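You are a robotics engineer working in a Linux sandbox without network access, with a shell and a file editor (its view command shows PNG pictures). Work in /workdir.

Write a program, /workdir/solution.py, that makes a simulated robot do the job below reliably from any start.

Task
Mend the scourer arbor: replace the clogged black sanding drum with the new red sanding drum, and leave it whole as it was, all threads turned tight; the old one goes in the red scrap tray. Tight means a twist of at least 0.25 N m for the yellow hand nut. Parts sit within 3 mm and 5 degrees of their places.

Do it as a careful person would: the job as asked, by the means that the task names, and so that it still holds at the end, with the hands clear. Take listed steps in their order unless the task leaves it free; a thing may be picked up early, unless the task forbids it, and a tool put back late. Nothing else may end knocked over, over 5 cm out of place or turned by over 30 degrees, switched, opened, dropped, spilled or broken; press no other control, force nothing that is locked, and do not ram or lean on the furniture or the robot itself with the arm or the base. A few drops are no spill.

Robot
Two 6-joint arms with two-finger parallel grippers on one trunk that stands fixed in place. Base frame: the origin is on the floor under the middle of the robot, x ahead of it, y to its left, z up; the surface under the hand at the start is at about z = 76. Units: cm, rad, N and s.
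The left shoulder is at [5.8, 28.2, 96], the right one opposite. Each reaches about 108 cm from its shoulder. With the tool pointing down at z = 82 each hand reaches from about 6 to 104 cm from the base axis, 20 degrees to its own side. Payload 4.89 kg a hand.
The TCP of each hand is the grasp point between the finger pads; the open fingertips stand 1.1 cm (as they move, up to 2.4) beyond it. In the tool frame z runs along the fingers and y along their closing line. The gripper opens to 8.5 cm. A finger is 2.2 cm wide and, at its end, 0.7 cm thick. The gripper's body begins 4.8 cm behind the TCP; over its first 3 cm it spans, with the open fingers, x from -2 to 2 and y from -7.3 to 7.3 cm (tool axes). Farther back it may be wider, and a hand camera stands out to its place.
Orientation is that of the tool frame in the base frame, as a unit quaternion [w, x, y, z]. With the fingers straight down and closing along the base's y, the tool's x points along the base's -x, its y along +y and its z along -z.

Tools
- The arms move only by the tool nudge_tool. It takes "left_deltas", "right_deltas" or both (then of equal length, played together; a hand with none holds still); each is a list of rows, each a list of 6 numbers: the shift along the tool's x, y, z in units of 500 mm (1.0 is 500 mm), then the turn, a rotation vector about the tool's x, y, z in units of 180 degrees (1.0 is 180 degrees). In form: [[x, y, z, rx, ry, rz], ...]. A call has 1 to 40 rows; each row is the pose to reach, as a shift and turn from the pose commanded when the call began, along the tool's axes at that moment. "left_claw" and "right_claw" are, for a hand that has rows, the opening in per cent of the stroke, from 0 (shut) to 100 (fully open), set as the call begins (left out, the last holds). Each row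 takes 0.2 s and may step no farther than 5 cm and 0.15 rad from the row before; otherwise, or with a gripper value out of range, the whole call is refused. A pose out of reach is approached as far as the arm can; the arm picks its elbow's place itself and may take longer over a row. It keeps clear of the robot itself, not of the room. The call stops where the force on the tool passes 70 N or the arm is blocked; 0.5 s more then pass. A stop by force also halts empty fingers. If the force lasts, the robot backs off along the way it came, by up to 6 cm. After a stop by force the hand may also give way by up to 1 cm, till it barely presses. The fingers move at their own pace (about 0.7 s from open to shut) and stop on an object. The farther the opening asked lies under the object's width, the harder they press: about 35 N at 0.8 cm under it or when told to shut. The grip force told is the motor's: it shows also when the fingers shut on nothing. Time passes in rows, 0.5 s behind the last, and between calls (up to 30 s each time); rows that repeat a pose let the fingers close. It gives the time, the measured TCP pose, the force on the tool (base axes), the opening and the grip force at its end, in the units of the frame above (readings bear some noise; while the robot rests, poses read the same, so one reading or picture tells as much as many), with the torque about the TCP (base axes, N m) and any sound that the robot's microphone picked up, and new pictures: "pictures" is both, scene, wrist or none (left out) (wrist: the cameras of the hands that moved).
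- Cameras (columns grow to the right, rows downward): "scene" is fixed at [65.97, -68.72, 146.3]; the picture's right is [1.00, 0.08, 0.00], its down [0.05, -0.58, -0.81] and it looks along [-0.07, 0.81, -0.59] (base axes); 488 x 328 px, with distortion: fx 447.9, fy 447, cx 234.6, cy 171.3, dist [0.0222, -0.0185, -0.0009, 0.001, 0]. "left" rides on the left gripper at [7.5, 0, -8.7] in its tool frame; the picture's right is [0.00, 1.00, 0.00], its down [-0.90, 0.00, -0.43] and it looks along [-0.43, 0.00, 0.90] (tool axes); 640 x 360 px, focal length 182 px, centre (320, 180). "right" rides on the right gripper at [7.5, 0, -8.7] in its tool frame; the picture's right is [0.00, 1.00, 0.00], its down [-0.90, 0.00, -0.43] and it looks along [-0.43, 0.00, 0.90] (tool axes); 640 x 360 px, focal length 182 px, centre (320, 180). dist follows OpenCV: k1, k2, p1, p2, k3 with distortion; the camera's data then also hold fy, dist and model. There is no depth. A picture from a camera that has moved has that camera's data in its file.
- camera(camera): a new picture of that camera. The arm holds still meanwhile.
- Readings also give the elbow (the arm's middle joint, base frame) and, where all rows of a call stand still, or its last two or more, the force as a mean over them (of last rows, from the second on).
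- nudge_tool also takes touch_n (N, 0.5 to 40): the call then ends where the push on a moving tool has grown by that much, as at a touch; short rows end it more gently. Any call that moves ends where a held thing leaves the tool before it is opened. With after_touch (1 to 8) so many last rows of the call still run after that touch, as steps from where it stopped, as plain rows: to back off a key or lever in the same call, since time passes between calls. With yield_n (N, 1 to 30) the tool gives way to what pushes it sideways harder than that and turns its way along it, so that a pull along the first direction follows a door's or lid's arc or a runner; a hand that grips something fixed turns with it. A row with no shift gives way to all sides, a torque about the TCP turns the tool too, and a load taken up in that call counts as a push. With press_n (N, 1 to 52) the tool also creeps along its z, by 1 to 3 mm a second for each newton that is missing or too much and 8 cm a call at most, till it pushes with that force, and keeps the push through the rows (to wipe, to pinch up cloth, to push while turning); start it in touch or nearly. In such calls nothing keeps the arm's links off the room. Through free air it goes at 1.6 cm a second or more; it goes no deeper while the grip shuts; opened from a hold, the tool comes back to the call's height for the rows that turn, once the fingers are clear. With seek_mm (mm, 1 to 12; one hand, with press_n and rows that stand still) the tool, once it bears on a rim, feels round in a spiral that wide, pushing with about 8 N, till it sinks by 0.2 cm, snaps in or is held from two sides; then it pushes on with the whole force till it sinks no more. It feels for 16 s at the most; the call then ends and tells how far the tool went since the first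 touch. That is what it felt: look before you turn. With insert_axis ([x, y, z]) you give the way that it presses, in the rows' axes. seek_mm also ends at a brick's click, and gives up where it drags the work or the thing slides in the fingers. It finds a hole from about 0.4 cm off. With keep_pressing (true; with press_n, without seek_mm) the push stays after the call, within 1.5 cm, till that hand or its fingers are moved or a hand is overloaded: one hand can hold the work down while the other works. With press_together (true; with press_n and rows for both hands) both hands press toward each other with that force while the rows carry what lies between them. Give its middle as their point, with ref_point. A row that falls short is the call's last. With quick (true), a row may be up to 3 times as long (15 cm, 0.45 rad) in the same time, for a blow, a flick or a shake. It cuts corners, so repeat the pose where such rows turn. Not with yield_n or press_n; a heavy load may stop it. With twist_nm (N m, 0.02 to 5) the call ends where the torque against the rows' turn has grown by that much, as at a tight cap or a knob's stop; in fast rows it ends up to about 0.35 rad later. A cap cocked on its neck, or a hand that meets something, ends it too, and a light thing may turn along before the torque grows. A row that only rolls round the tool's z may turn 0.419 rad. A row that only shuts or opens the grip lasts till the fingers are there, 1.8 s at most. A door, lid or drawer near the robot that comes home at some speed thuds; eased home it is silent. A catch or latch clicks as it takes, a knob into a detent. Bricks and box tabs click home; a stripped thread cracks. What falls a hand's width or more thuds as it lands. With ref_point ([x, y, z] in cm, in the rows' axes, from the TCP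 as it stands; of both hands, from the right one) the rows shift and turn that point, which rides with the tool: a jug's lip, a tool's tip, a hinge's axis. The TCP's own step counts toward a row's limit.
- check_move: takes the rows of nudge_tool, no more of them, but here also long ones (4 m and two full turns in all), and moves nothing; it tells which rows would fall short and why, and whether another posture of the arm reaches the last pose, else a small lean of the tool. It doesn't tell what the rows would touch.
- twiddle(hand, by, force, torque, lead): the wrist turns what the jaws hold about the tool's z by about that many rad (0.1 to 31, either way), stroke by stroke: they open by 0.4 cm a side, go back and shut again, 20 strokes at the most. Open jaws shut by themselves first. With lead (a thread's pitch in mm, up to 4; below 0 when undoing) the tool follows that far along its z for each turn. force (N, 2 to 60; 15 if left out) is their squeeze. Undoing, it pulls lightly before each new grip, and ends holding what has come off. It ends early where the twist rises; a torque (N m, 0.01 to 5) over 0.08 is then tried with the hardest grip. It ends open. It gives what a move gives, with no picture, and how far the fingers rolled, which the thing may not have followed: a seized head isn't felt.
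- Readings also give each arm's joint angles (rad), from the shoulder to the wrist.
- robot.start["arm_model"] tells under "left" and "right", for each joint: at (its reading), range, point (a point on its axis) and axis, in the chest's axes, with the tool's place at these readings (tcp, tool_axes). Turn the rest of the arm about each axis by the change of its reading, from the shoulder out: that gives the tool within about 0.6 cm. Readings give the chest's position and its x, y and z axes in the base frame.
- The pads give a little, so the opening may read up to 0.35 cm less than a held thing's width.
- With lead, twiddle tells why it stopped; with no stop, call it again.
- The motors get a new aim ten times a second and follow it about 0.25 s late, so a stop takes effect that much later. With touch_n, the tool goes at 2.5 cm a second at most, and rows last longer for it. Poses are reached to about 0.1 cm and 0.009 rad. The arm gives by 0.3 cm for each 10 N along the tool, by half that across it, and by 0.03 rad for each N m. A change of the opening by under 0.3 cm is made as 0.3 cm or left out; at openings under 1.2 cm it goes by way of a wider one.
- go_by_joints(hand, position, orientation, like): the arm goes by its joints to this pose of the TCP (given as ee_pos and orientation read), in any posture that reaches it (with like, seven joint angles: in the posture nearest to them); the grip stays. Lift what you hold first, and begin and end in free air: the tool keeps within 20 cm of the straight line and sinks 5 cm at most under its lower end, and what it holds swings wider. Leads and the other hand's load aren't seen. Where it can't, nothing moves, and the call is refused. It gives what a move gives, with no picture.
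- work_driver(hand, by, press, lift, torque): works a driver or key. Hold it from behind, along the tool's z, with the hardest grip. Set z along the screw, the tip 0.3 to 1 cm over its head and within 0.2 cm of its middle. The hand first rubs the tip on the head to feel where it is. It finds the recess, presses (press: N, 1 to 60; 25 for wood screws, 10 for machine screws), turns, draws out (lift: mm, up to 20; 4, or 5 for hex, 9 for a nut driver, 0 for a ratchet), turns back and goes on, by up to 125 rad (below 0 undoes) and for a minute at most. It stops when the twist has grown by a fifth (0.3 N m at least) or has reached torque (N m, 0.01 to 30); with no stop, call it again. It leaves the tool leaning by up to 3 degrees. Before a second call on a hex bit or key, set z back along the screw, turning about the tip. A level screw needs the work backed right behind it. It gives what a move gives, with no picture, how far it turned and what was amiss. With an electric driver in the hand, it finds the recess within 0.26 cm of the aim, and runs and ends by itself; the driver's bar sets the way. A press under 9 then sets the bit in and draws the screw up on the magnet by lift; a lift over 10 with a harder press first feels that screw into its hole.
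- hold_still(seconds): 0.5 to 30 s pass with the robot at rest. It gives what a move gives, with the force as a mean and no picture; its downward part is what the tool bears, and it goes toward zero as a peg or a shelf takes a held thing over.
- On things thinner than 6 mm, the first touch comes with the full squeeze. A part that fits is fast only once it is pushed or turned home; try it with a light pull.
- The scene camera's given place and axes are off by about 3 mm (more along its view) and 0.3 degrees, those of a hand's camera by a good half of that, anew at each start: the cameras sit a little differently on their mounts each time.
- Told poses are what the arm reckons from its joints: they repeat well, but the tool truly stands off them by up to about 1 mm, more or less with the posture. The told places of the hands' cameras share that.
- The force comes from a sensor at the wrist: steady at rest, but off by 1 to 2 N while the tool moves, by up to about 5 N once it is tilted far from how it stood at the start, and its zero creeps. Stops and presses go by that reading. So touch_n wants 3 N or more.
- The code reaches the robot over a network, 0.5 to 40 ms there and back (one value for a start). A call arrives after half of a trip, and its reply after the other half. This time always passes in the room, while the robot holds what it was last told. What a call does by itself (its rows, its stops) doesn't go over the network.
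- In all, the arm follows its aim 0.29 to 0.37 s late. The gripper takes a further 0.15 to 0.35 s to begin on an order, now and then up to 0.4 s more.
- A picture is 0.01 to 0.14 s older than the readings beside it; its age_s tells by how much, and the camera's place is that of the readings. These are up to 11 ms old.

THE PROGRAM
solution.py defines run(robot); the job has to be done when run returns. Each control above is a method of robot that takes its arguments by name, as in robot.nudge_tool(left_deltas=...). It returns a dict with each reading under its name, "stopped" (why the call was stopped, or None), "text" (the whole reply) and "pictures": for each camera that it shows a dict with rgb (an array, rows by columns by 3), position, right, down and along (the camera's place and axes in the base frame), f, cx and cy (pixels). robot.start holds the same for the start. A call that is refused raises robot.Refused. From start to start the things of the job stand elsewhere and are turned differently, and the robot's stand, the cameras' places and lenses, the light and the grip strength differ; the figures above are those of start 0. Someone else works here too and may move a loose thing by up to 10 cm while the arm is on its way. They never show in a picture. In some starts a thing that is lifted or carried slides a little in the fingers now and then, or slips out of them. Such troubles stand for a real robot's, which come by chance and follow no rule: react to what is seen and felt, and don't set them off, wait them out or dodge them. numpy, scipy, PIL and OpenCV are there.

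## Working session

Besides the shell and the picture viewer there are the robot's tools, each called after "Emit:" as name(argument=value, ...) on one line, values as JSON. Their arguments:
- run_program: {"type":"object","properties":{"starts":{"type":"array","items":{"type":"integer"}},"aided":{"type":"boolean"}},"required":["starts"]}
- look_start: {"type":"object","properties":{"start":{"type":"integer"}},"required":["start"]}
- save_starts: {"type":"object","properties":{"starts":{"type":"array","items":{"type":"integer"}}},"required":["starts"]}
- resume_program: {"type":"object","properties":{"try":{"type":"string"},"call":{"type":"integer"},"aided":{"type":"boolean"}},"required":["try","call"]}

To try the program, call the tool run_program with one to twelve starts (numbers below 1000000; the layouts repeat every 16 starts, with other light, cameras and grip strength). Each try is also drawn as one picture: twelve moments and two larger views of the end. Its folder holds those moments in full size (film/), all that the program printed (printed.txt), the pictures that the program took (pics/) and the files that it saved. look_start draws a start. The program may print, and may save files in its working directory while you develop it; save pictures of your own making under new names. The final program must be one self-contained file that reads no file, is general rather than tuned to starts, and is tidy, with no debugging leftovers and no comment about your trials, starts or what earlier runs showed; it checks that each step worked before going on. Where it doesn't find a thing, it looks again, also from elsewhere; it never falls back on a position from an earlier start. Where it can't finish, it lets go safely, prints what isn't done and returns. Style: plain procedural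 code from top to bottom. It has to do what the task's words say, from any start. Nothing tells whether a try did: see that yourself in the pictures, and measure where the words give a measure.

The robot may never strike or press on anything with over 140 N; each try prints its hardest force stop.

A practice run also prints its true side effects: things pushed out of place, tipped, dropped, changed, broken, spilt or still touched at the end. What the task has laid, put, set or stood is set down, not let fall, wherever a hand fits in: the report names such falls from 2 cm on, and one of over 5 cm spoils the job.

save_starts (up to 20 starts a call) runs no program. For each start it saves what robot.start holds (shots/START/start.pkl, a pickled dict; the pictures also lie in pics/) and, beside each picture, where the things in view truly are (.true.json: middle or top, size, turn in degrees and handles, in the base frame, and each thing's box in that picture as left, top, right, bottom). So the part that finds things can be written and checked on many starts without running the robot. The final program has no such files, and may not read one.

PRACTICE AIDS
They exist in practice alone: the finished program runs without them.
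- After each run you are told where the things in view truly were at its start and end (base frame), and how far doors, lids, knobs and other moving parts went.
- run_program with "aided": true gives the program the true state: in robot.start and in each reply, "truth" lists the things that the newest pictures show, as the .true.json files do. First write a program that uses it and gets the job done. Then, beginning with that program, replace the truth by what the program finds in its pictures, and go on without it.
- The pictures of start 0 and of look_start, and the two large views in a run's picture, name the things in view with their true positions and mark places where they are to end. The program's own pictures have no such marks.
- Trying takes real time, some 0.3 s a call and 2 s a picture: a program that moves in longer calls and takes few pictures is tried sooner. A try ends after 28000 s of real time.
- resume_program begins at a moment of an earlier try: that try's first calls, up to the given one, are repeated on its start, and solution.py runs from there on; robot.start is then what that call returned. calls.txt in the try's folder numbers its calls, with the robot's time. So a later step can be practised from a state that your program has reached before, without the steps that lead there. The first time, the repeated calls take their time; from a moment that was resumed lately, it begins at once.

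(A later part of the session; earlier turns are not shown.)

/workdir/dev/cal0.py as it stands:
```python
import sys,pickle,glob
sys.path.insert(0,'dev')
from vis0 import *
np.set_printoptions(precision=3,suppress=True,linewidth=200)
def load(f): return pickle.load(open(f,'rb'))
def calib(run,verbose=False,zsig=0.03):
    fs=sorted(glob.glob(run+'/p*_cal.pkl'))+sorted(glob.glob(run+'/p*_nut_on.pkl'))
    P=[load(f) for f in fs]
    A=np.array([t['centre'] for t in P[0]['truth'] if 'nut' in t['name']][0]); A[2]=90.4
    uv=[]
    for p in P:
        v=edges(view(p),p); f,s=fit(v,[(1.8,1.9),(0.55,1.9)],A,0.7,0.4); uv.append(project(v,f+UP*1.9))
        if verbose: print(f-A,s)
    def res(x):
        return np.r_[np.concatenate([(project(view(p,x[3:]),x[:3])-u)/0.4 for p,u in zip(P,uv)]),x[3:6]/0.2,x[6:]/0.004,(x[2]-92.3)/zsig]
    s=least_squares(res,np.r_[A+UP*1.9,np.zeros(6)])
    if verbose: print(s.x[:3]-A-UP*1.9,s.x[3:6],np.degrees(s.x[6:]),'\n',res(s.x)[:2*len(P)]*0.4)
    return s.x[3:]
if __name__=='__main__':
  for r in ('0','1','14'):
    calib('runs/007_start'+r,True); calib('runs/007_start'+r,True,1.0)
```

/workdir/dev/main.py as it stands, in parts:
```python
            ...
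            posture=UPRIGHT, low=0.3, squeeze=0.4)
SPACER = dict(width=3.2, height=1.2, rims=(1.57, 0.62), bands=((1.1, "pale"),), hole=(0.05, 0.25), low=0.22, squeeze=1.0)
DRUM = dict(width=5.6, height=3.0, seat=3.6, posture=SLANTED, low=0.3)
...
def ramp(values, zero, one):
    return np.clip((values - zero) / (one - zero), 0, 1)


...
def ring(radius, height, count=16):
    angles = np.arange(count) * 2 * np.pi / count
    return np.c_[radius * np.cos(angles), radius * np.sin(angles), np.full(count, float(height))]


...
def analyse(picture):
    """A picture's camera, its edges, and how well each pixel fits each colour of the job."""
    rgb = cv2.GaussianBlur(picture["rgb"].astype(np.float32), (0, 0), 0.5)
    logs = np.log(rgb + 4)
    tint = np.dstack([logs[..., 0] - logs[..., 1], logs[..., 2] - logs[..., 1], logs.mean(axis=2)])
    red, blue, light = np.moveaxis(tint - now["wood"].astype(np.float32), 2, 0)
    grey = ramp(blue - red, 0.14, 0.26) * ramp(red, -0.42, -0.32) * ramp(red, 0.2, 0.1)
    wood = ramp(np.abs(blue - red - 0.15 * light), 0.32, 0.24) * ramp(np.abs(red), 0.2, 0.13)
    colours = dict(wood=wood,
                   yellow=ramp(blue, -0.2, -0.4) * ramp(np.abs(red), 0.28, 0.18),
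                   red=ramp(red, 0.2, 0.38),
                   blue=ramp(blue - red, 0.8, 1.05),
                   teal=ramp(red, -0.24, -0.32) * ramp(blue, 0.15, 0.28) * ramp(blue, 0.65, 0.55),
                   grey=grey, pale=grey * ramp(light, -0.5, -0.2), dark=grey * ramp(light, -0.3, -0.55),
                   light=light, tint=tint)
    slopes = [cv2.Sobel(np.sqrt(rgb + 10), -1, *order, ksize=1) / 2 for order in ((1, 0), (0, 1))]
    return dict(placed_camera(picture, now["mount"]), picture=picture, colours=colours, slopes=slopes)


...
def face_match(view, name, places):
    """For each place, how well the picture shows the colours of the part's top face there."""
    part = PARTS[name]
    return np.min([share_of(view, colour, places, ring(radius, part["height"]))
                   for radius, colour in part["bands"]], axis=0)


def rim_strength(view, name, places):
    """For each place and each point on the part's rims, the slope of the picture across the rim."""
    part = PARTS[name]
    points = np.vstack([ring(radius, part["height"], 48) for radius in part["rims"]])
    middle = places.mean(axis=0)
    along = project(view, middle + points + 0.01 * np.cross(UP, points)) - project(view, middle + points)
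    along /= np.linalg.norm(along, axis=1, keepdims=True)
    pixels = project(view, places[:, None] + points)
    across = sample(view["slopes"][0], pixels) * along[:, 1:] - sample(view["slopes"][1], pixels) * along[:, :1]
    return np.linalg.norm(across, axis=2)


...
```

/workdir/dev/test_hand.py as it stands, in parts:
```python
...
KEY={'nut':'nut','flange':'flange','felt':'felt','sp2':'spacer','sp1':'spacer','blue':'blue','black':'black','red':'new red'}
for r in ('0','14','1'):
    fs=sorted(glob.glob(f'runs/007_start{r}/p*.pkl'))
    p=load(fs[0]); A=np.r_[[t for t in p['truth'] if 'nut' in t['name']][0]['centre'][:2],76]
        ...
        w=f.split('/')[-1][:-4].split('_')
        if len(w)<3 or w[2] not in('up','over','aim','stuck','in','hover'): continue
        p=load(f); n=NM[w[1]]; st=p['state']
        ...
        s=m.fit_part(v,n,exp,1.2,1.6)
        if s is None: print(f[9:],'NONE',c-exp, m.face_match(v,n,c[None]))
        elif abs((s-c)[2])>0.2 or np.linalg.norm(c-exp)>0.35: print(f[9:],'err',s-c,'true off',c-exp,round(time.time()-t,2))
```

View /workdir/pics/m.png

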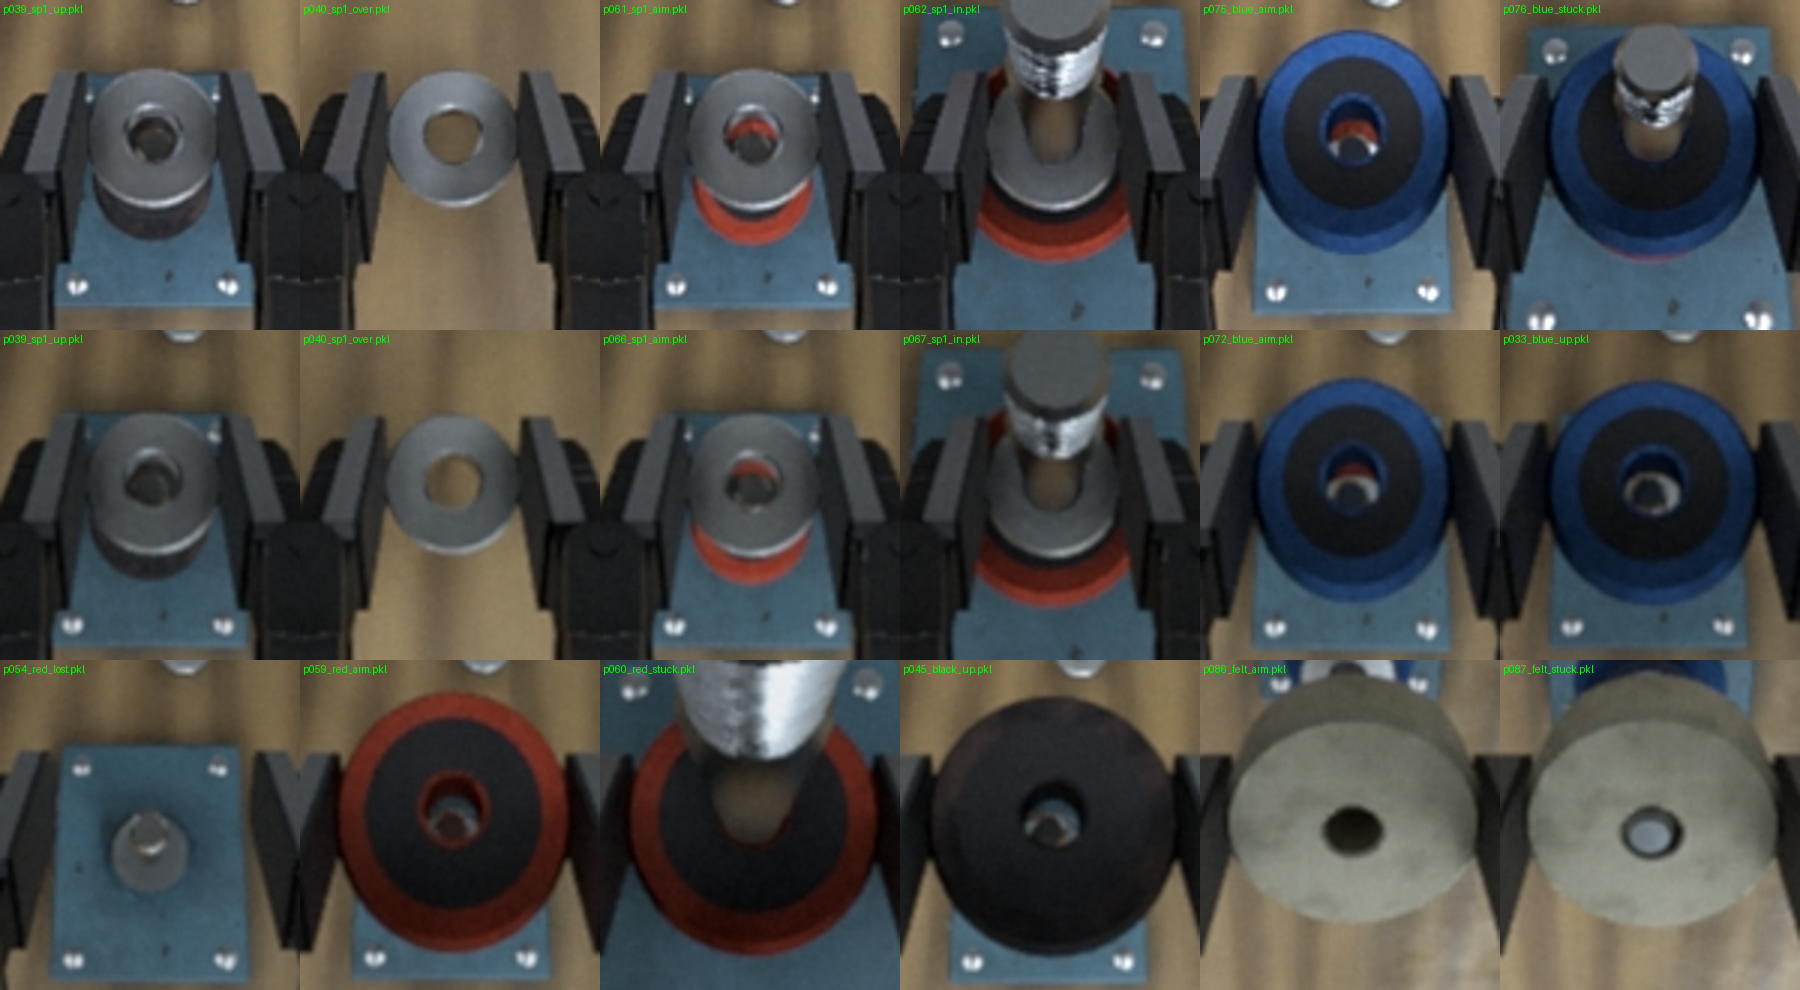

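```bash
cd /workdir && python - <<'E'
s=open('dev/main.py').read()
s=s.replace('''ring(radius, part["height"], 48) for radius in part["rims"]''','''ring(radius, part["height"], round(28 * radius)) for radius in part["rims"]''')
s=s.replace('''bands=((1.1, "pale"),)''','''bands=((1.1, "steel"),)''')
s=s.replace('''grey=grey, pale=''','''steel=grey * ramp(light, -1.2, -0.8), pale=''')
open('dev/main.py','w').write(s)
t=open('dev/test_hand.py').read()
t=t.replace("for r in ('0','14','1'):","E={}\nfor r in ('0','14','1'):").replace("('up','over','aim','stuck','in','hover')","('up','over','aim','hover')")
t=t[:t.index("        if s is None")]+'''        if np.linalg.norm(c-exp)>3: continue
        if s is None: print(f[9:],'NONE',c-exp, m.face_match(v,n,c[None]))
        else: E.setdefault(n,[]).append(f"{w[2][0]}{(s-c)[2]:+.2f}")
    for e in E.values(): e.append('|')
for n,e in E.items(): print(n,' '.join(e))
'''
open('dev/test_hand.py','w').write(t)
E
python dev/test_hand.py
```

```text
nut u+0.06 o-0.00 h+0.35 a+0.11 | u-0.02 o-0.10 h+0.19 a-0.17 | u+0.07 o-0.01 |
flange u+0.05 o+0.16 h+0.30 a+0.17 | u+0.08 o+0.02 h+0.14 a+0.16 | u+0.23 o+0.14 |
felt bob u-0.17 o-0.10 h+0.35 a-0.11 | u-0.27 o-0.18 h+0.22 a-0.25 | u-0.23 o-0.24 |
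upper spacer u-0.02 o+0.02 h+0.00 a-0.07 | u-0.14 o+0.01 h-0.08 a-0.23 | u-0.19 o-0.04 |
blue drum u+0.01 o+0.09 h+0.13 h-0.08 h-0.08 a-0.54 | u-0.18 o+0.44 h-0.05 a-0.74 | u+0.01 o-0.15 |
lower spacer u+0.38 o-0.51 h+0.10 a+0.37 | u+0.02 o-0.75 h-0.18 a-0.49 | u+0.11 o-0.56 |
old drum u+0.28 o+0.21 | u-0.01 o-0.07 | u+0.22 o+0.18 |
new drum h+0.22 a-0.15 | h+0.05 h+0.00 a-0.29 | h+0.22 h+0.22 |
```

```bash
cd /workdir && sed -n 1,420p dev/main.py
```

```text
"""Mends the scourer arbor with the right arm.

The nut and the parts under it are taken off and parked on the bench, the clogged drum goes
into the scrap tray, and the stack is rebuilt on the new drum and screwed tight.
Lengths are in cm and angles in degrees. A part's place is the middle of its foot.
"""
import itertools

import cv2
import numpy as np
from scipy import ndimage
from scipy.optimize import least_squares
from scipy.spatial.transform import Rotation

UP = np.array([0.0, 0.0, 1.0])
BENCH = 76.0
SHOULDER = np.array([5.8, -28.2])
WOOD = np.array([0.17, -0.29, 4.7])  # log red/green, log blue/green and log brightness
ROD = 16.3  # height of the rod's end and of the tight nut's top
THREAD_START = 15.3  # height of the nut's foot where its thread begins to bite
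PITCH_MM = 1.5
TWIST = 0.4
OPEN = 8.5
HOVER = 4.5
TRIES = 6

# A posture is the hand's yaw and tilt. The low parts are held aslant, so the rod passes the palm.
UPRIGHT = (-90.0, 0.0)
SLANTED = (-90.0, 45.0)

# seat: height of the foot on the arbor. rims: radii of the edges on the top face. bands: radii
# and colours on the top face. low: height of the fingertips over the foot. squeeze: how far the
# jaws are set under the width; little for soft parts, whose hole would close up.
NUT = dict(width=3.8, height=1.9, seat=14.4, rims=(1.81, 0.55), bands=((1.2, "yellow"),), hole=(0.05, 0.25),
           posture=UPRIGHT, low=0.45, squeeze=1.0)
FLANGE = dict(width=4.2, height=1.0, seat=13.4, rims=(2.02, 0.65), bands=((1.4, "dark"),), hole=(-0.5, -0.2),
              posture=UPRIGHT, low=0.22, squeeze=1.0)
FELT = dict(width=5.6, height=2.0, seat=11.4, rims=(2.6, 0.6), bands=((1.3, "pale"), (2.1, "pale")), hole=(0.05, 0.25),
            posture=UPRIGHT, low=0.3, squeeze=0.4)
SPACER = dict(width=3.2, height=1.2, rims=(1.57, 0.62), bands=((1.1, "steel"),), hole=(0.05, 0.25), low=0.22, squeeze=1.0)
DRUM = dict(width=5.6, height=3.0, seat=3.6, posture=SLANTED, low=0.3)
PARTS = {
    "nut": NUT,
    "flange": FLANGE,
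    "felt bob": FELT,
    "upper spacer": dict(SPACER, seat=10.2, posture=UPRIGHT),
    "blue drum": dict(DRUM, width=5.0, height=2.4, seat=7.8, rims=(1.57, 2.12, 0.6),
                      bands=((1.95, "blue"),), hole=(0.05, 0.2), squeeze=0.5),
    "lower spacer": dict(SPACER, seat=6.6, posture=SLANTED),
    "old drum": dict(DRUM, rims=(2.45, 0.65), bands=((1.2, "dark"), (2.1, "dark")), hole=(-0.5, -0.2), squeeze=1.0),
    "new drum": dict(DRUM, rims=(1.84, 2.38, 0.6), bands=((2.25, "red"),), hole=(0.05, 0.2), squeeze=0.5),
}
KEPT = ["nut", "flange", "felt bob", "upper spacer", "blue drum", "lower spacer"]
TRAY_RADIUS, TRAY_HEIGHT, TRAY_FLOOR = 8.0, 3.0, 0.4
PLATE_RADIUS, PLATE_HEIGHT = 7.5, 1.0
UNKNOWN_HEIGHT = 12.0  # assumed for whatever stands beyond the part of the bench that was seen
FINGER_ROW = 203  # the fingers show below this row of the hand camera's picture
HELD_ROW = 172  # and a held drum below this one
VIEWPOINTS = [(-4, -10, 32), (-4, 14, 30), (4, -24, 28), (3, 4, 27), (-12, -2, 32)]

now = {}


class Trouble(Exception):
    """A step didn't work; it can be tried again after a new look."""


class Failed(Exception):
    """The job can't be finished."""


# ---------------------------------------------------------------- moving

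def call(control, **arguments):
    now["reply"] = getattr(now["robot"], control)(**arguments)
    return now["reply"]


def pose(hand="right"):
    w, x, y, z = now["reply"][hand + "_orientation"]
    return np.array(now["reply"][hand + "_ee_pos"], float), Rotation.from_quat([x, y, z, w]).as_matrix()


def tool_axes(posture):
    return Rotation.from_euler("ZY", posture, degrees=True).as_matrix() @ np.diag([-1.0, 1.0, -1.0])


def read_posture():
    """The hand's yaw, counted on past a half turn as the wrist is wound, and its tilt."""
    axes = pose()[1]
    joints = now["reply"]["right_joint angles"]
    yaw = np.degrees(np.arctan2(-axes[0, 1], axes[1, 1]))
    yaw += 360 * round((np.degrees(joints[0] - joints[-1]) - yaw) / 360)
    return np.array([yaw, np.degrees(np.arctan2(axes[2, 0], -axes[2, 2]))])


def fingertip(opening):
    """How far the fingertips stand beyond the TCP; they swing forward as they close."""
    return np.sqrt(5.67 ** 2 - (opening / 2 - 0.55) ** 2) - 3.2


def gripping():
    return now["reply"]["right_grip_force"] > 1.2 and now["reply"]["right_gripper_width"] > 2.5


def play(rows, **options):
    """Runs rows on the right arm. Tells whether they ended at a touch that was asked for."""
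    stopped = call("nudge_tool", right_deltas=[list(map(float, row)) for row in rows], **options)["stopped"]
    if now["held"] and (not gripping() or "left the tool" in (stopped or "")):
        raise Trouble("it slipped in the fingers")
    if stopped and not options.keys() & {"touch_n", "press_n", "twist_nm", "right_claw"}:
        raise Trouble("the arm was stopped on its way")
    return bool(stopped)


def move(target, posture, step=3.5):
    """Goes in a straight line to a place of the TCP, turning the hand on the way."""
    for _ in range(6):
        start, axes = pose()
        begin = read_posture()
        turn = np.array(posture) - begin
        count = int(max(np.linalg.norm(target - start) / step, np.linalg.norm(turn) / 7.5)) + 1
        rows = []
        for share in np.arange(1, min(count, 22) + 1) / count:
            rotation = Rotation.from_matrix(axes.T @ tool_axes(begin + share * turn))
            rows.append(np.r_[axes.T @ (target - start) * share / 50, rotation.as_rotvec() / np.pi])
        play(rows + rows[-1:])
        if count <= 22:
            return


def shift(way, step, **options):
    """Shifts the hand without turning it. Tells whether it ended at a touch."""
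    count = min(int(np.linalg.norm(way) / step) + 1, 38)
    rows = [np.r_[pose()[1].T @ way * k / count / 50, 0, 0, 0] for k in range(1, count + 1)]
    return play(rows + rows[-1:], **options)


def set_jaws(opening):
    now["held"] = None
    play(np.zeros((4, 6)), right_claw=float(np.clip(100 * opening / OPEN, 0, 100)))


def clear_left_arm():
    start, axes = pose("left")
    way = axes.T @ (np.array([30.0, 40.0, BENCH + 46]) - start)
    count = int(np.linalg.norm(way) / 3.5) + 1
    call("nudge_tool", left_deltas=[[*(way * k / count / 50), 0, 0, 0] for k in range(1, count + 1)])


# ---------------------------------------------------------------- keeping clear of things

def hand_points(opening):
    """Points that fill slices through the fingers, the palm, the camera and the wrist (tool axes)."""
    half = opening / 2
    slices = [(fingertip(opening), -1.1, 1.1, half + 0.7), (-1.5, -1.3, 1.3, half + 1.8),
              (-4.8, -2, 2, half + 3.1), (-8, -2, 2, half + 3.1), (-8, -5.6, 9.7, 3.8),
              (-12, -5.6, 9.7, 3.8), (-17, -5, 5, 5), (-23, -5, 5, 5)]
    return np.array([(x, y, z) for z, back, front, side in slices
                     for x in np.linspace(back, front, int(front - back) // 2 + 2)
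                     for y in np.linspace(-side, side, 7)])


def intrusions(tcp, posture, opening, margin, but=None):
    """For each point of the hand, how deep it would lie under the top of something near it."""
    points = tcp + hand_points(opening) @ tool_axes(posture).T
    cells = np.round(points[:, :2] - now["arbor"][:2]).astype(int) + 60
    heights = np.where(now["free"][tuple(np.clip(cells, 0, 120).T)], -np.inf, UNKNOWN_HEIGHT)
    discs = [(now["arbor"], 2.8, ROD), (now["arbor"], PLATE_RADIUS - margin, PLATE_HEIGHT)]
    discs += [(place, PARTS[name]["width"] / 2, PARTS[name]["height"])
              for name, place in now["places"].items() if name != but]
    if now["tray"] is not None and but != "tray":
        discs.append((now["tray"], TRAY_RADIUS - margin, TRAY_HEIGHT))
    for centre, radius, height in discs:
        near = np.linalg.norm(points[:, :2] - centre[:2], axis=1) < radius + margin
        heights[near] = np.maximum(heights[near], height)
    return now["arbor"][2] + heights - points[:, 2]


def travel(target, posture):
    """Goes up as far as is needed to clear everything on the way, across, and down."""
    start, begin = pose()[0], read_posture()
    opening = now["reply"]["right_gripper_width"]
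    level = now["arbor"][2] + HOVER + 2
    for share in np.linspace(0, 1, 25):
        tcp = np.r_[start[:2] + share * (target - start)[:2], level]
        level += max(0, 2.7 + intrusions(tcp, begin + share * (posture - begin), opening, 2.0).max())
    step = 2.2 if now["held"] else 3.5
    if level > start[2] + 0.3:
        shift(UP * (level - start[2]), step)
    if level > target[2] + 0.3:
        move(np.r_[target[:2], level], posture, step)
    move(target, posture, step)


def grip_offset(name, tilt):
    """Where the foot of a well held part is, from the TCP, in the tool's axes."""
    part = PARTS[name]
    corner = np.array([-1.1 if tilt > 10 else 0.0, 0.0, fingertip(part["width"])])
    return corner - tool_axes((0, tilt)).T @ UP * part["low"]


def grip_point(name, place, posture):
    return place - tool_axes(posture) @ grip_offset(name, posture[1])


def crowding(name, place, posture, but=None):
    """Zero where the open hand has room around a part at this place."""
    depths = intrusions(grip_point(name, place, posture), posture, PARTS[name]["width"] + 2, 0.8, but or name)
    return np.maximum(depths + 0.5, 0).sum()


def postures_at(place, tilt):
    """The postures of one tilt that the wrist can take at a place, the usual one first."""
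    bearing = np.degrees(np.arctan2(place[1] - SHOULDER[1], place[0] - SHOULDER[0]))
    yaws = [-90, -105, -120, -135] if tilt > 10 else sorted(range(-180, 211, 15), key=lambda yaw: abs(yaw + 90))
    return [(float(yaw), tilt) for yaw in yaws if abs(yaw - bearing) < 162]


def parking_spots(name, posture):
    """A few bare spots near the arbor where the hand can put a part down and take it up again."""
    arbor = now["arbor"]
    spots = grid(arbor, 30, 1.0)
    disc = np.vstack([ring(radius, 0, 20) for radius in (1, 2.5, 4, 5)])
    spots = spots[share_of(now["overview"], "wood", spots, disc) > 0.93]
    reach = max(np.linalg.norm(arbor[:2] - SHOULDER), 72)
    spots = spots[np.linalg.norm(spots[:, :2] - SHOULDER, axis=1) < reach]
    for other, place in now["places"].items():
        if other != name:
            spots = spots[np.linalg.norm(spots - place, axis=1) > 9.5]
    inland = now["inland"][tuple((np.round(spots - arbor)[:, :2].astype(int) + 60).T)]
    chosen = []
    for spot in spots[np.argsort(np.linalg.norm(spots - arbor, axis=1) - 0.7 * np.minimum(inland, 12))]:
        apart = all(np.linalg.norm(spot - other) > 8 for other in chosen)
        if apart and crowding(name, spot, posture) + crowding(name, spot, PARTS[name]["posture"]) == 0:
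            chosen.append(spot)
            if len(chosen) == 3:
                break
    return chosen


# ---------------------------------------------------------------- seeing

def ramp(values, zero, one):
    return np.clip((values - zero) / (one - zero), 0, 1)


def distance(places, place):
    return np.linalg.norm((places - place)[..., :2], axis=-1)


def ring(radius, height, count=16):
    angles = np.arange(count) * 2 * np.pi / count
    return np.c_[radius * np.cos(angles), radius * np.sin(angles), np.full(count, float(height))]


def grid(centre, span, step):
    offsets = np.arange(-span, span + step / 2, step)
    return centre + np.stack(np.meshgrid(offsets, offsets, [0.0], indexing="ij"), -1).reshape(-1, 3)


def placed_camera(picture, mount):
    """A picture's camera, corrected by a shift and a turn of its mount."""
    axes = np.array([picture["right"], picture["down"], picture["along"]], float)
    return dict(position=picture["position"] + mount[:3] @ axes,
                axes=Rotation.from_rotvec(mount[3:]).as_matrix() @ axes,
                focal=picture["f"], centre=np.array([picture["cx"], picture["cy"]]))


def analyse(picture):
    """A picture's camera, its edges, and how well each pixel fits each colour of the job."""
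    rgb = cv2.GaussianBlur(picture["rgb"].astype(np.float32), (0, 0), 0.5)
    logs = np.log(rgb + 4)
    tint = np.dstack([logs[..., 0] - logs[..., 1], logs[..., 2] - logs[..., 1], logs.mean(axis=2)])
    red, blue, light = np.moveaxis(tint - now["wood"].astype(np.float32), 2, 0)
    grey = ramp(blue - red, 0.14, 0.26) * ramp(red, -0.42, -0.32) * ramp(red, 0.2, 0.1)
    wood = ramp(np.abs(blue - red - 0.15 * light), 0.32, 0.24) * ramp(np.abs(red), 0.2, 0.13)
    colours = dict(wood=wood,
                   yellow=ramp(blue, -0.2, -0.4) * ramp(np.abs(red), 0.28, 0.18),
                   red=ramp(red, 0.2, 0.38),
                   blue=ramp(blue - red, 0.8, 1.05),
                   teal=ramp(red, -0.24, -0.32) * ramp(blue, 0.15, 0.28) * ramp(blue, 0.65, 0.55),
                   steel=grey * ramp(light, -1.2, -0.8), pale=grey * ramp(light, -0.5, -0.2), dark=grey * ramp(light, -0.3, -0.55),
                   light=light, tint=tint)
    slopes = [cv2.Sobel(np.sqrt(rgb + 10), -1, *order, ksize=1) / 2 for order in ((1, 0), (0, 1))]
    return dict(placed_camera(picture, now["mount"]), picture=picture, colours=colours, slopes=slopes)


def look():
    return analyse(now["robot"].camera(camera="right")["pictures"]["right"])


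def project(view, points):
    local = (points - view["position"]) @ view["axes"].T
    return view["focal"] * local[..., :2] / np.maximum(local[..., 2:], 1e-3) + view["centre"]


def sample(image, pixels):
    """An image's values at a table of pixel positions; zero outside it."""
    pixels = np.clip(pixels - 0.5, -9, 9999).astype(np.float32)
    return np.concatenate([cv2.remap(image, pixels[k:k + 30000], None, cv2.INTER_LINEAR)
                           for k in range(0, len(pixels), 30000)])


def share_of(view, colour, places, points):
    """For each place, the mean of a colour over points that are given from that place."""
    return sample(view["colours"][colour], project(view, places[:, None] + points)).mean(axis=1)


def hide_fingers(view):
    for colour in view["colours"].values():
        colour[FINGER_ROW:] = 0
    return view


def face_match(view, name, places):
    """For each place, how well the picture shows the colours of the part's top face there."""
    part = PARTS[name]
    return np.min([share_of(view, colour, places, ring(radius, part["height"]))
                   for radius, colour in part["bands"]], axis=0)


def rim_strength(view, name, places):
    """For each place and each point on the part's rims, the slope of the picture across the rim."""
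    part = PARTS[name]
    points = np.vstack([ring(radius, part["height"], round(28 * radius)) for radius in part["rims"]])
    middle = places.mean(axis=0)
    along = project(view, middle + points + 0.01 * np.cross(UP, points)) - project(view, middle + points)
    along /= np.linalg.norm(along, axis=1, keepdims=True)
    pixels = project(view, places[:, None] + points)
    across = sample(view["slopes"][0], pixels) * along[:, 1:] - sample(view["slopes"][1], pixels) * along[:, :1]
    return np.linalg.norm(across, axis=2)


def fit_part(view, name, guess, span, depth=0.0):
    """The place near a guess, and within depth of its height, where the rims lie best on the edges."""
    sight = guess + UP * PARTS[name]["height"] - view["position"]
    ways = np.array([[1, 0, 0], [0, 1, 0], 5 * sight / abs(sight[2])])
    step, sideways, deep = 0.08, round(span / 0.08), round(depth / 0.4)
    place = guess
    for _ in range(4):
        offsets = itertools.product(*[range(-count, count + 1) for count in (sideways, sideways, deep)])
        places = place + step * np.array(list(offsets)) @ ways
        place = places[np.sqrt(rim_strength(view, name, places)).mean(axis=1).argmax()]
        step, sideways, deep = step / 2.2, 2, 2 if depth else 0
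    sharp = (rim_strength(view, name, place[None]) > 0.3).mean()
    return place if sharp > 0.6 and face_match(view, name, place[None])[0] > 0.5 else None


def on_ground(places):
    """The same places at the height of the bench, the arbor's plate or the tray's floor."""
    heights = PLATE_HEIGHT * (distance(places, now["arbor"]) < 5.5)
    if now["tray"] is not None:
        heights = heights + TRAY_FLOOR * (distance(places, now["tray"]) < 4.5)
    return np.c_[places[:, :2], now["arbor"][2] + heights]


def find_loose(view, name, places):
    """The best of these places for a part lying flat, by its face, its hole and the ground around, or None."""
    part = PARTS[name]
    places = on_ground(places)
    places = places[(face_match(view, name, places) > 0.6) & (distance(places, now["arbor"]) > 2.5)]
    if len(places) == 0:
        return None

    def on_ring(colour, radius, height=part["height"]):
        return sample(view["colours"][colour], project(view, places[:, None] + ring(radius, height)))

    band = on_ring("tint", part["bands"][-1][0])
    own = band.mean(axis=1, keepdims=True)
    uneven = np.linalg.norm(band - own, axis=2).mean(axis=1)
    outline = ramp(np.linalg.norm(on_ring("tint", part["width"] / 2 + 0.6) - own, axis=2), 0.08, 0.2).mean(axis=1)
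    darker = np.sort(on_ring("light", 1.1), axis=1)[:, 2] - on_ring("light", 0.15).mean(axis=1)
    grounds = [("wood", True), ("teal", distance(places, now["arbor"]) < 11)]
    if now["tray"] is not None:
        grounds.append(("red", distance(places, now["tray"]) < 12))
    ground = np.max([on_ring(colour, part["width"] / 2 + 0.6, height).T * near
                     for colour, near in grounds for height in (0, part["height"])], axis=0).mean(axis=0)
    scores = (face_match(view, name, places) * ramp(darker, *part["hole"]) * ramp(outline, 0.55, 0.85)
              * ramp(ground, 0.5, 0.8) * ramp(uneven, 0.4, 0.2))
    best = np.argmax(scores + 0.1 * darker - 0.3 * uneven)
    return places[best] if scores[best] > 0.5 else None


def find_on_rod(view, name):
    """The part's place on the arbor's rod, or None."""
    heights = np.arange(PARTS[name]["seat"] - 0.3, ROD + 0.5, 0.05)
    places = now["arbor"] + heights[:, None] * UP
    strength = rim_strength(view, name, places)
    scores = np.sqrt(strength).mean(axis=1) * (face_match(view, name, places) > 0.55)
    best = scores.argmax()
    return places[best] if scores[best] > 0 and (strength[best] > 0.3).mean() > 0.5 else None


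def bench_map(view, colour, height, step):
    """The largest patch of a colour, seen from above at a height, on a grid around the arbor."""
    places = grid(now["arbor"] + UP * height, 60, step)
    side = round(np.sqrt(len(places)))
    seen = sample(view["colours"][colour], project(view, places).reshape(side, side, 2)) > 0.5
    labels, count = ndimage.label(ndimage.binary_opening(seen))
    largest = 1 + np.bincount(labels.ravel(), minlength=2)[1:].argmax()
    return ndimage.binary_fill_holes(labels == largest), places.reshape(side, side, 3)


def find_tray(view, last_row=FINGER_ROW):
    """The middle of the tray's foot, if the whole tray shows above a row of the picture."""
    patch, places = bench_map(view, "red", TRAY_HEIGHT / 2, 0.25)
    if not patch.any():
        return None
    outline = places[patch]
    centre, sides, _ = cv2.minAreaRect(outline[:, :2].astype(np.float32))
    pixels = project(view, outline)
    whole = pixels.min() > 2 and pixels[:, 0].max() < 638 and pixels[:, 1].max() < last_row - 2
    return np.r_[centre, now["arbor"][2]] if whole and 8.5 < min(sides) and 11.5 < max(sides) < 19 else None


def find_arbor(views):
    """The arbor's rough place, from its plate, its blue drum and its nut, or None."""
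    places = grid(np.array([60.0, 0.0, BENCH]), 45, 0.75)
    scores = [share_of(view, "teal", places, ring(4.3, PLATE_HEIGHT))
```

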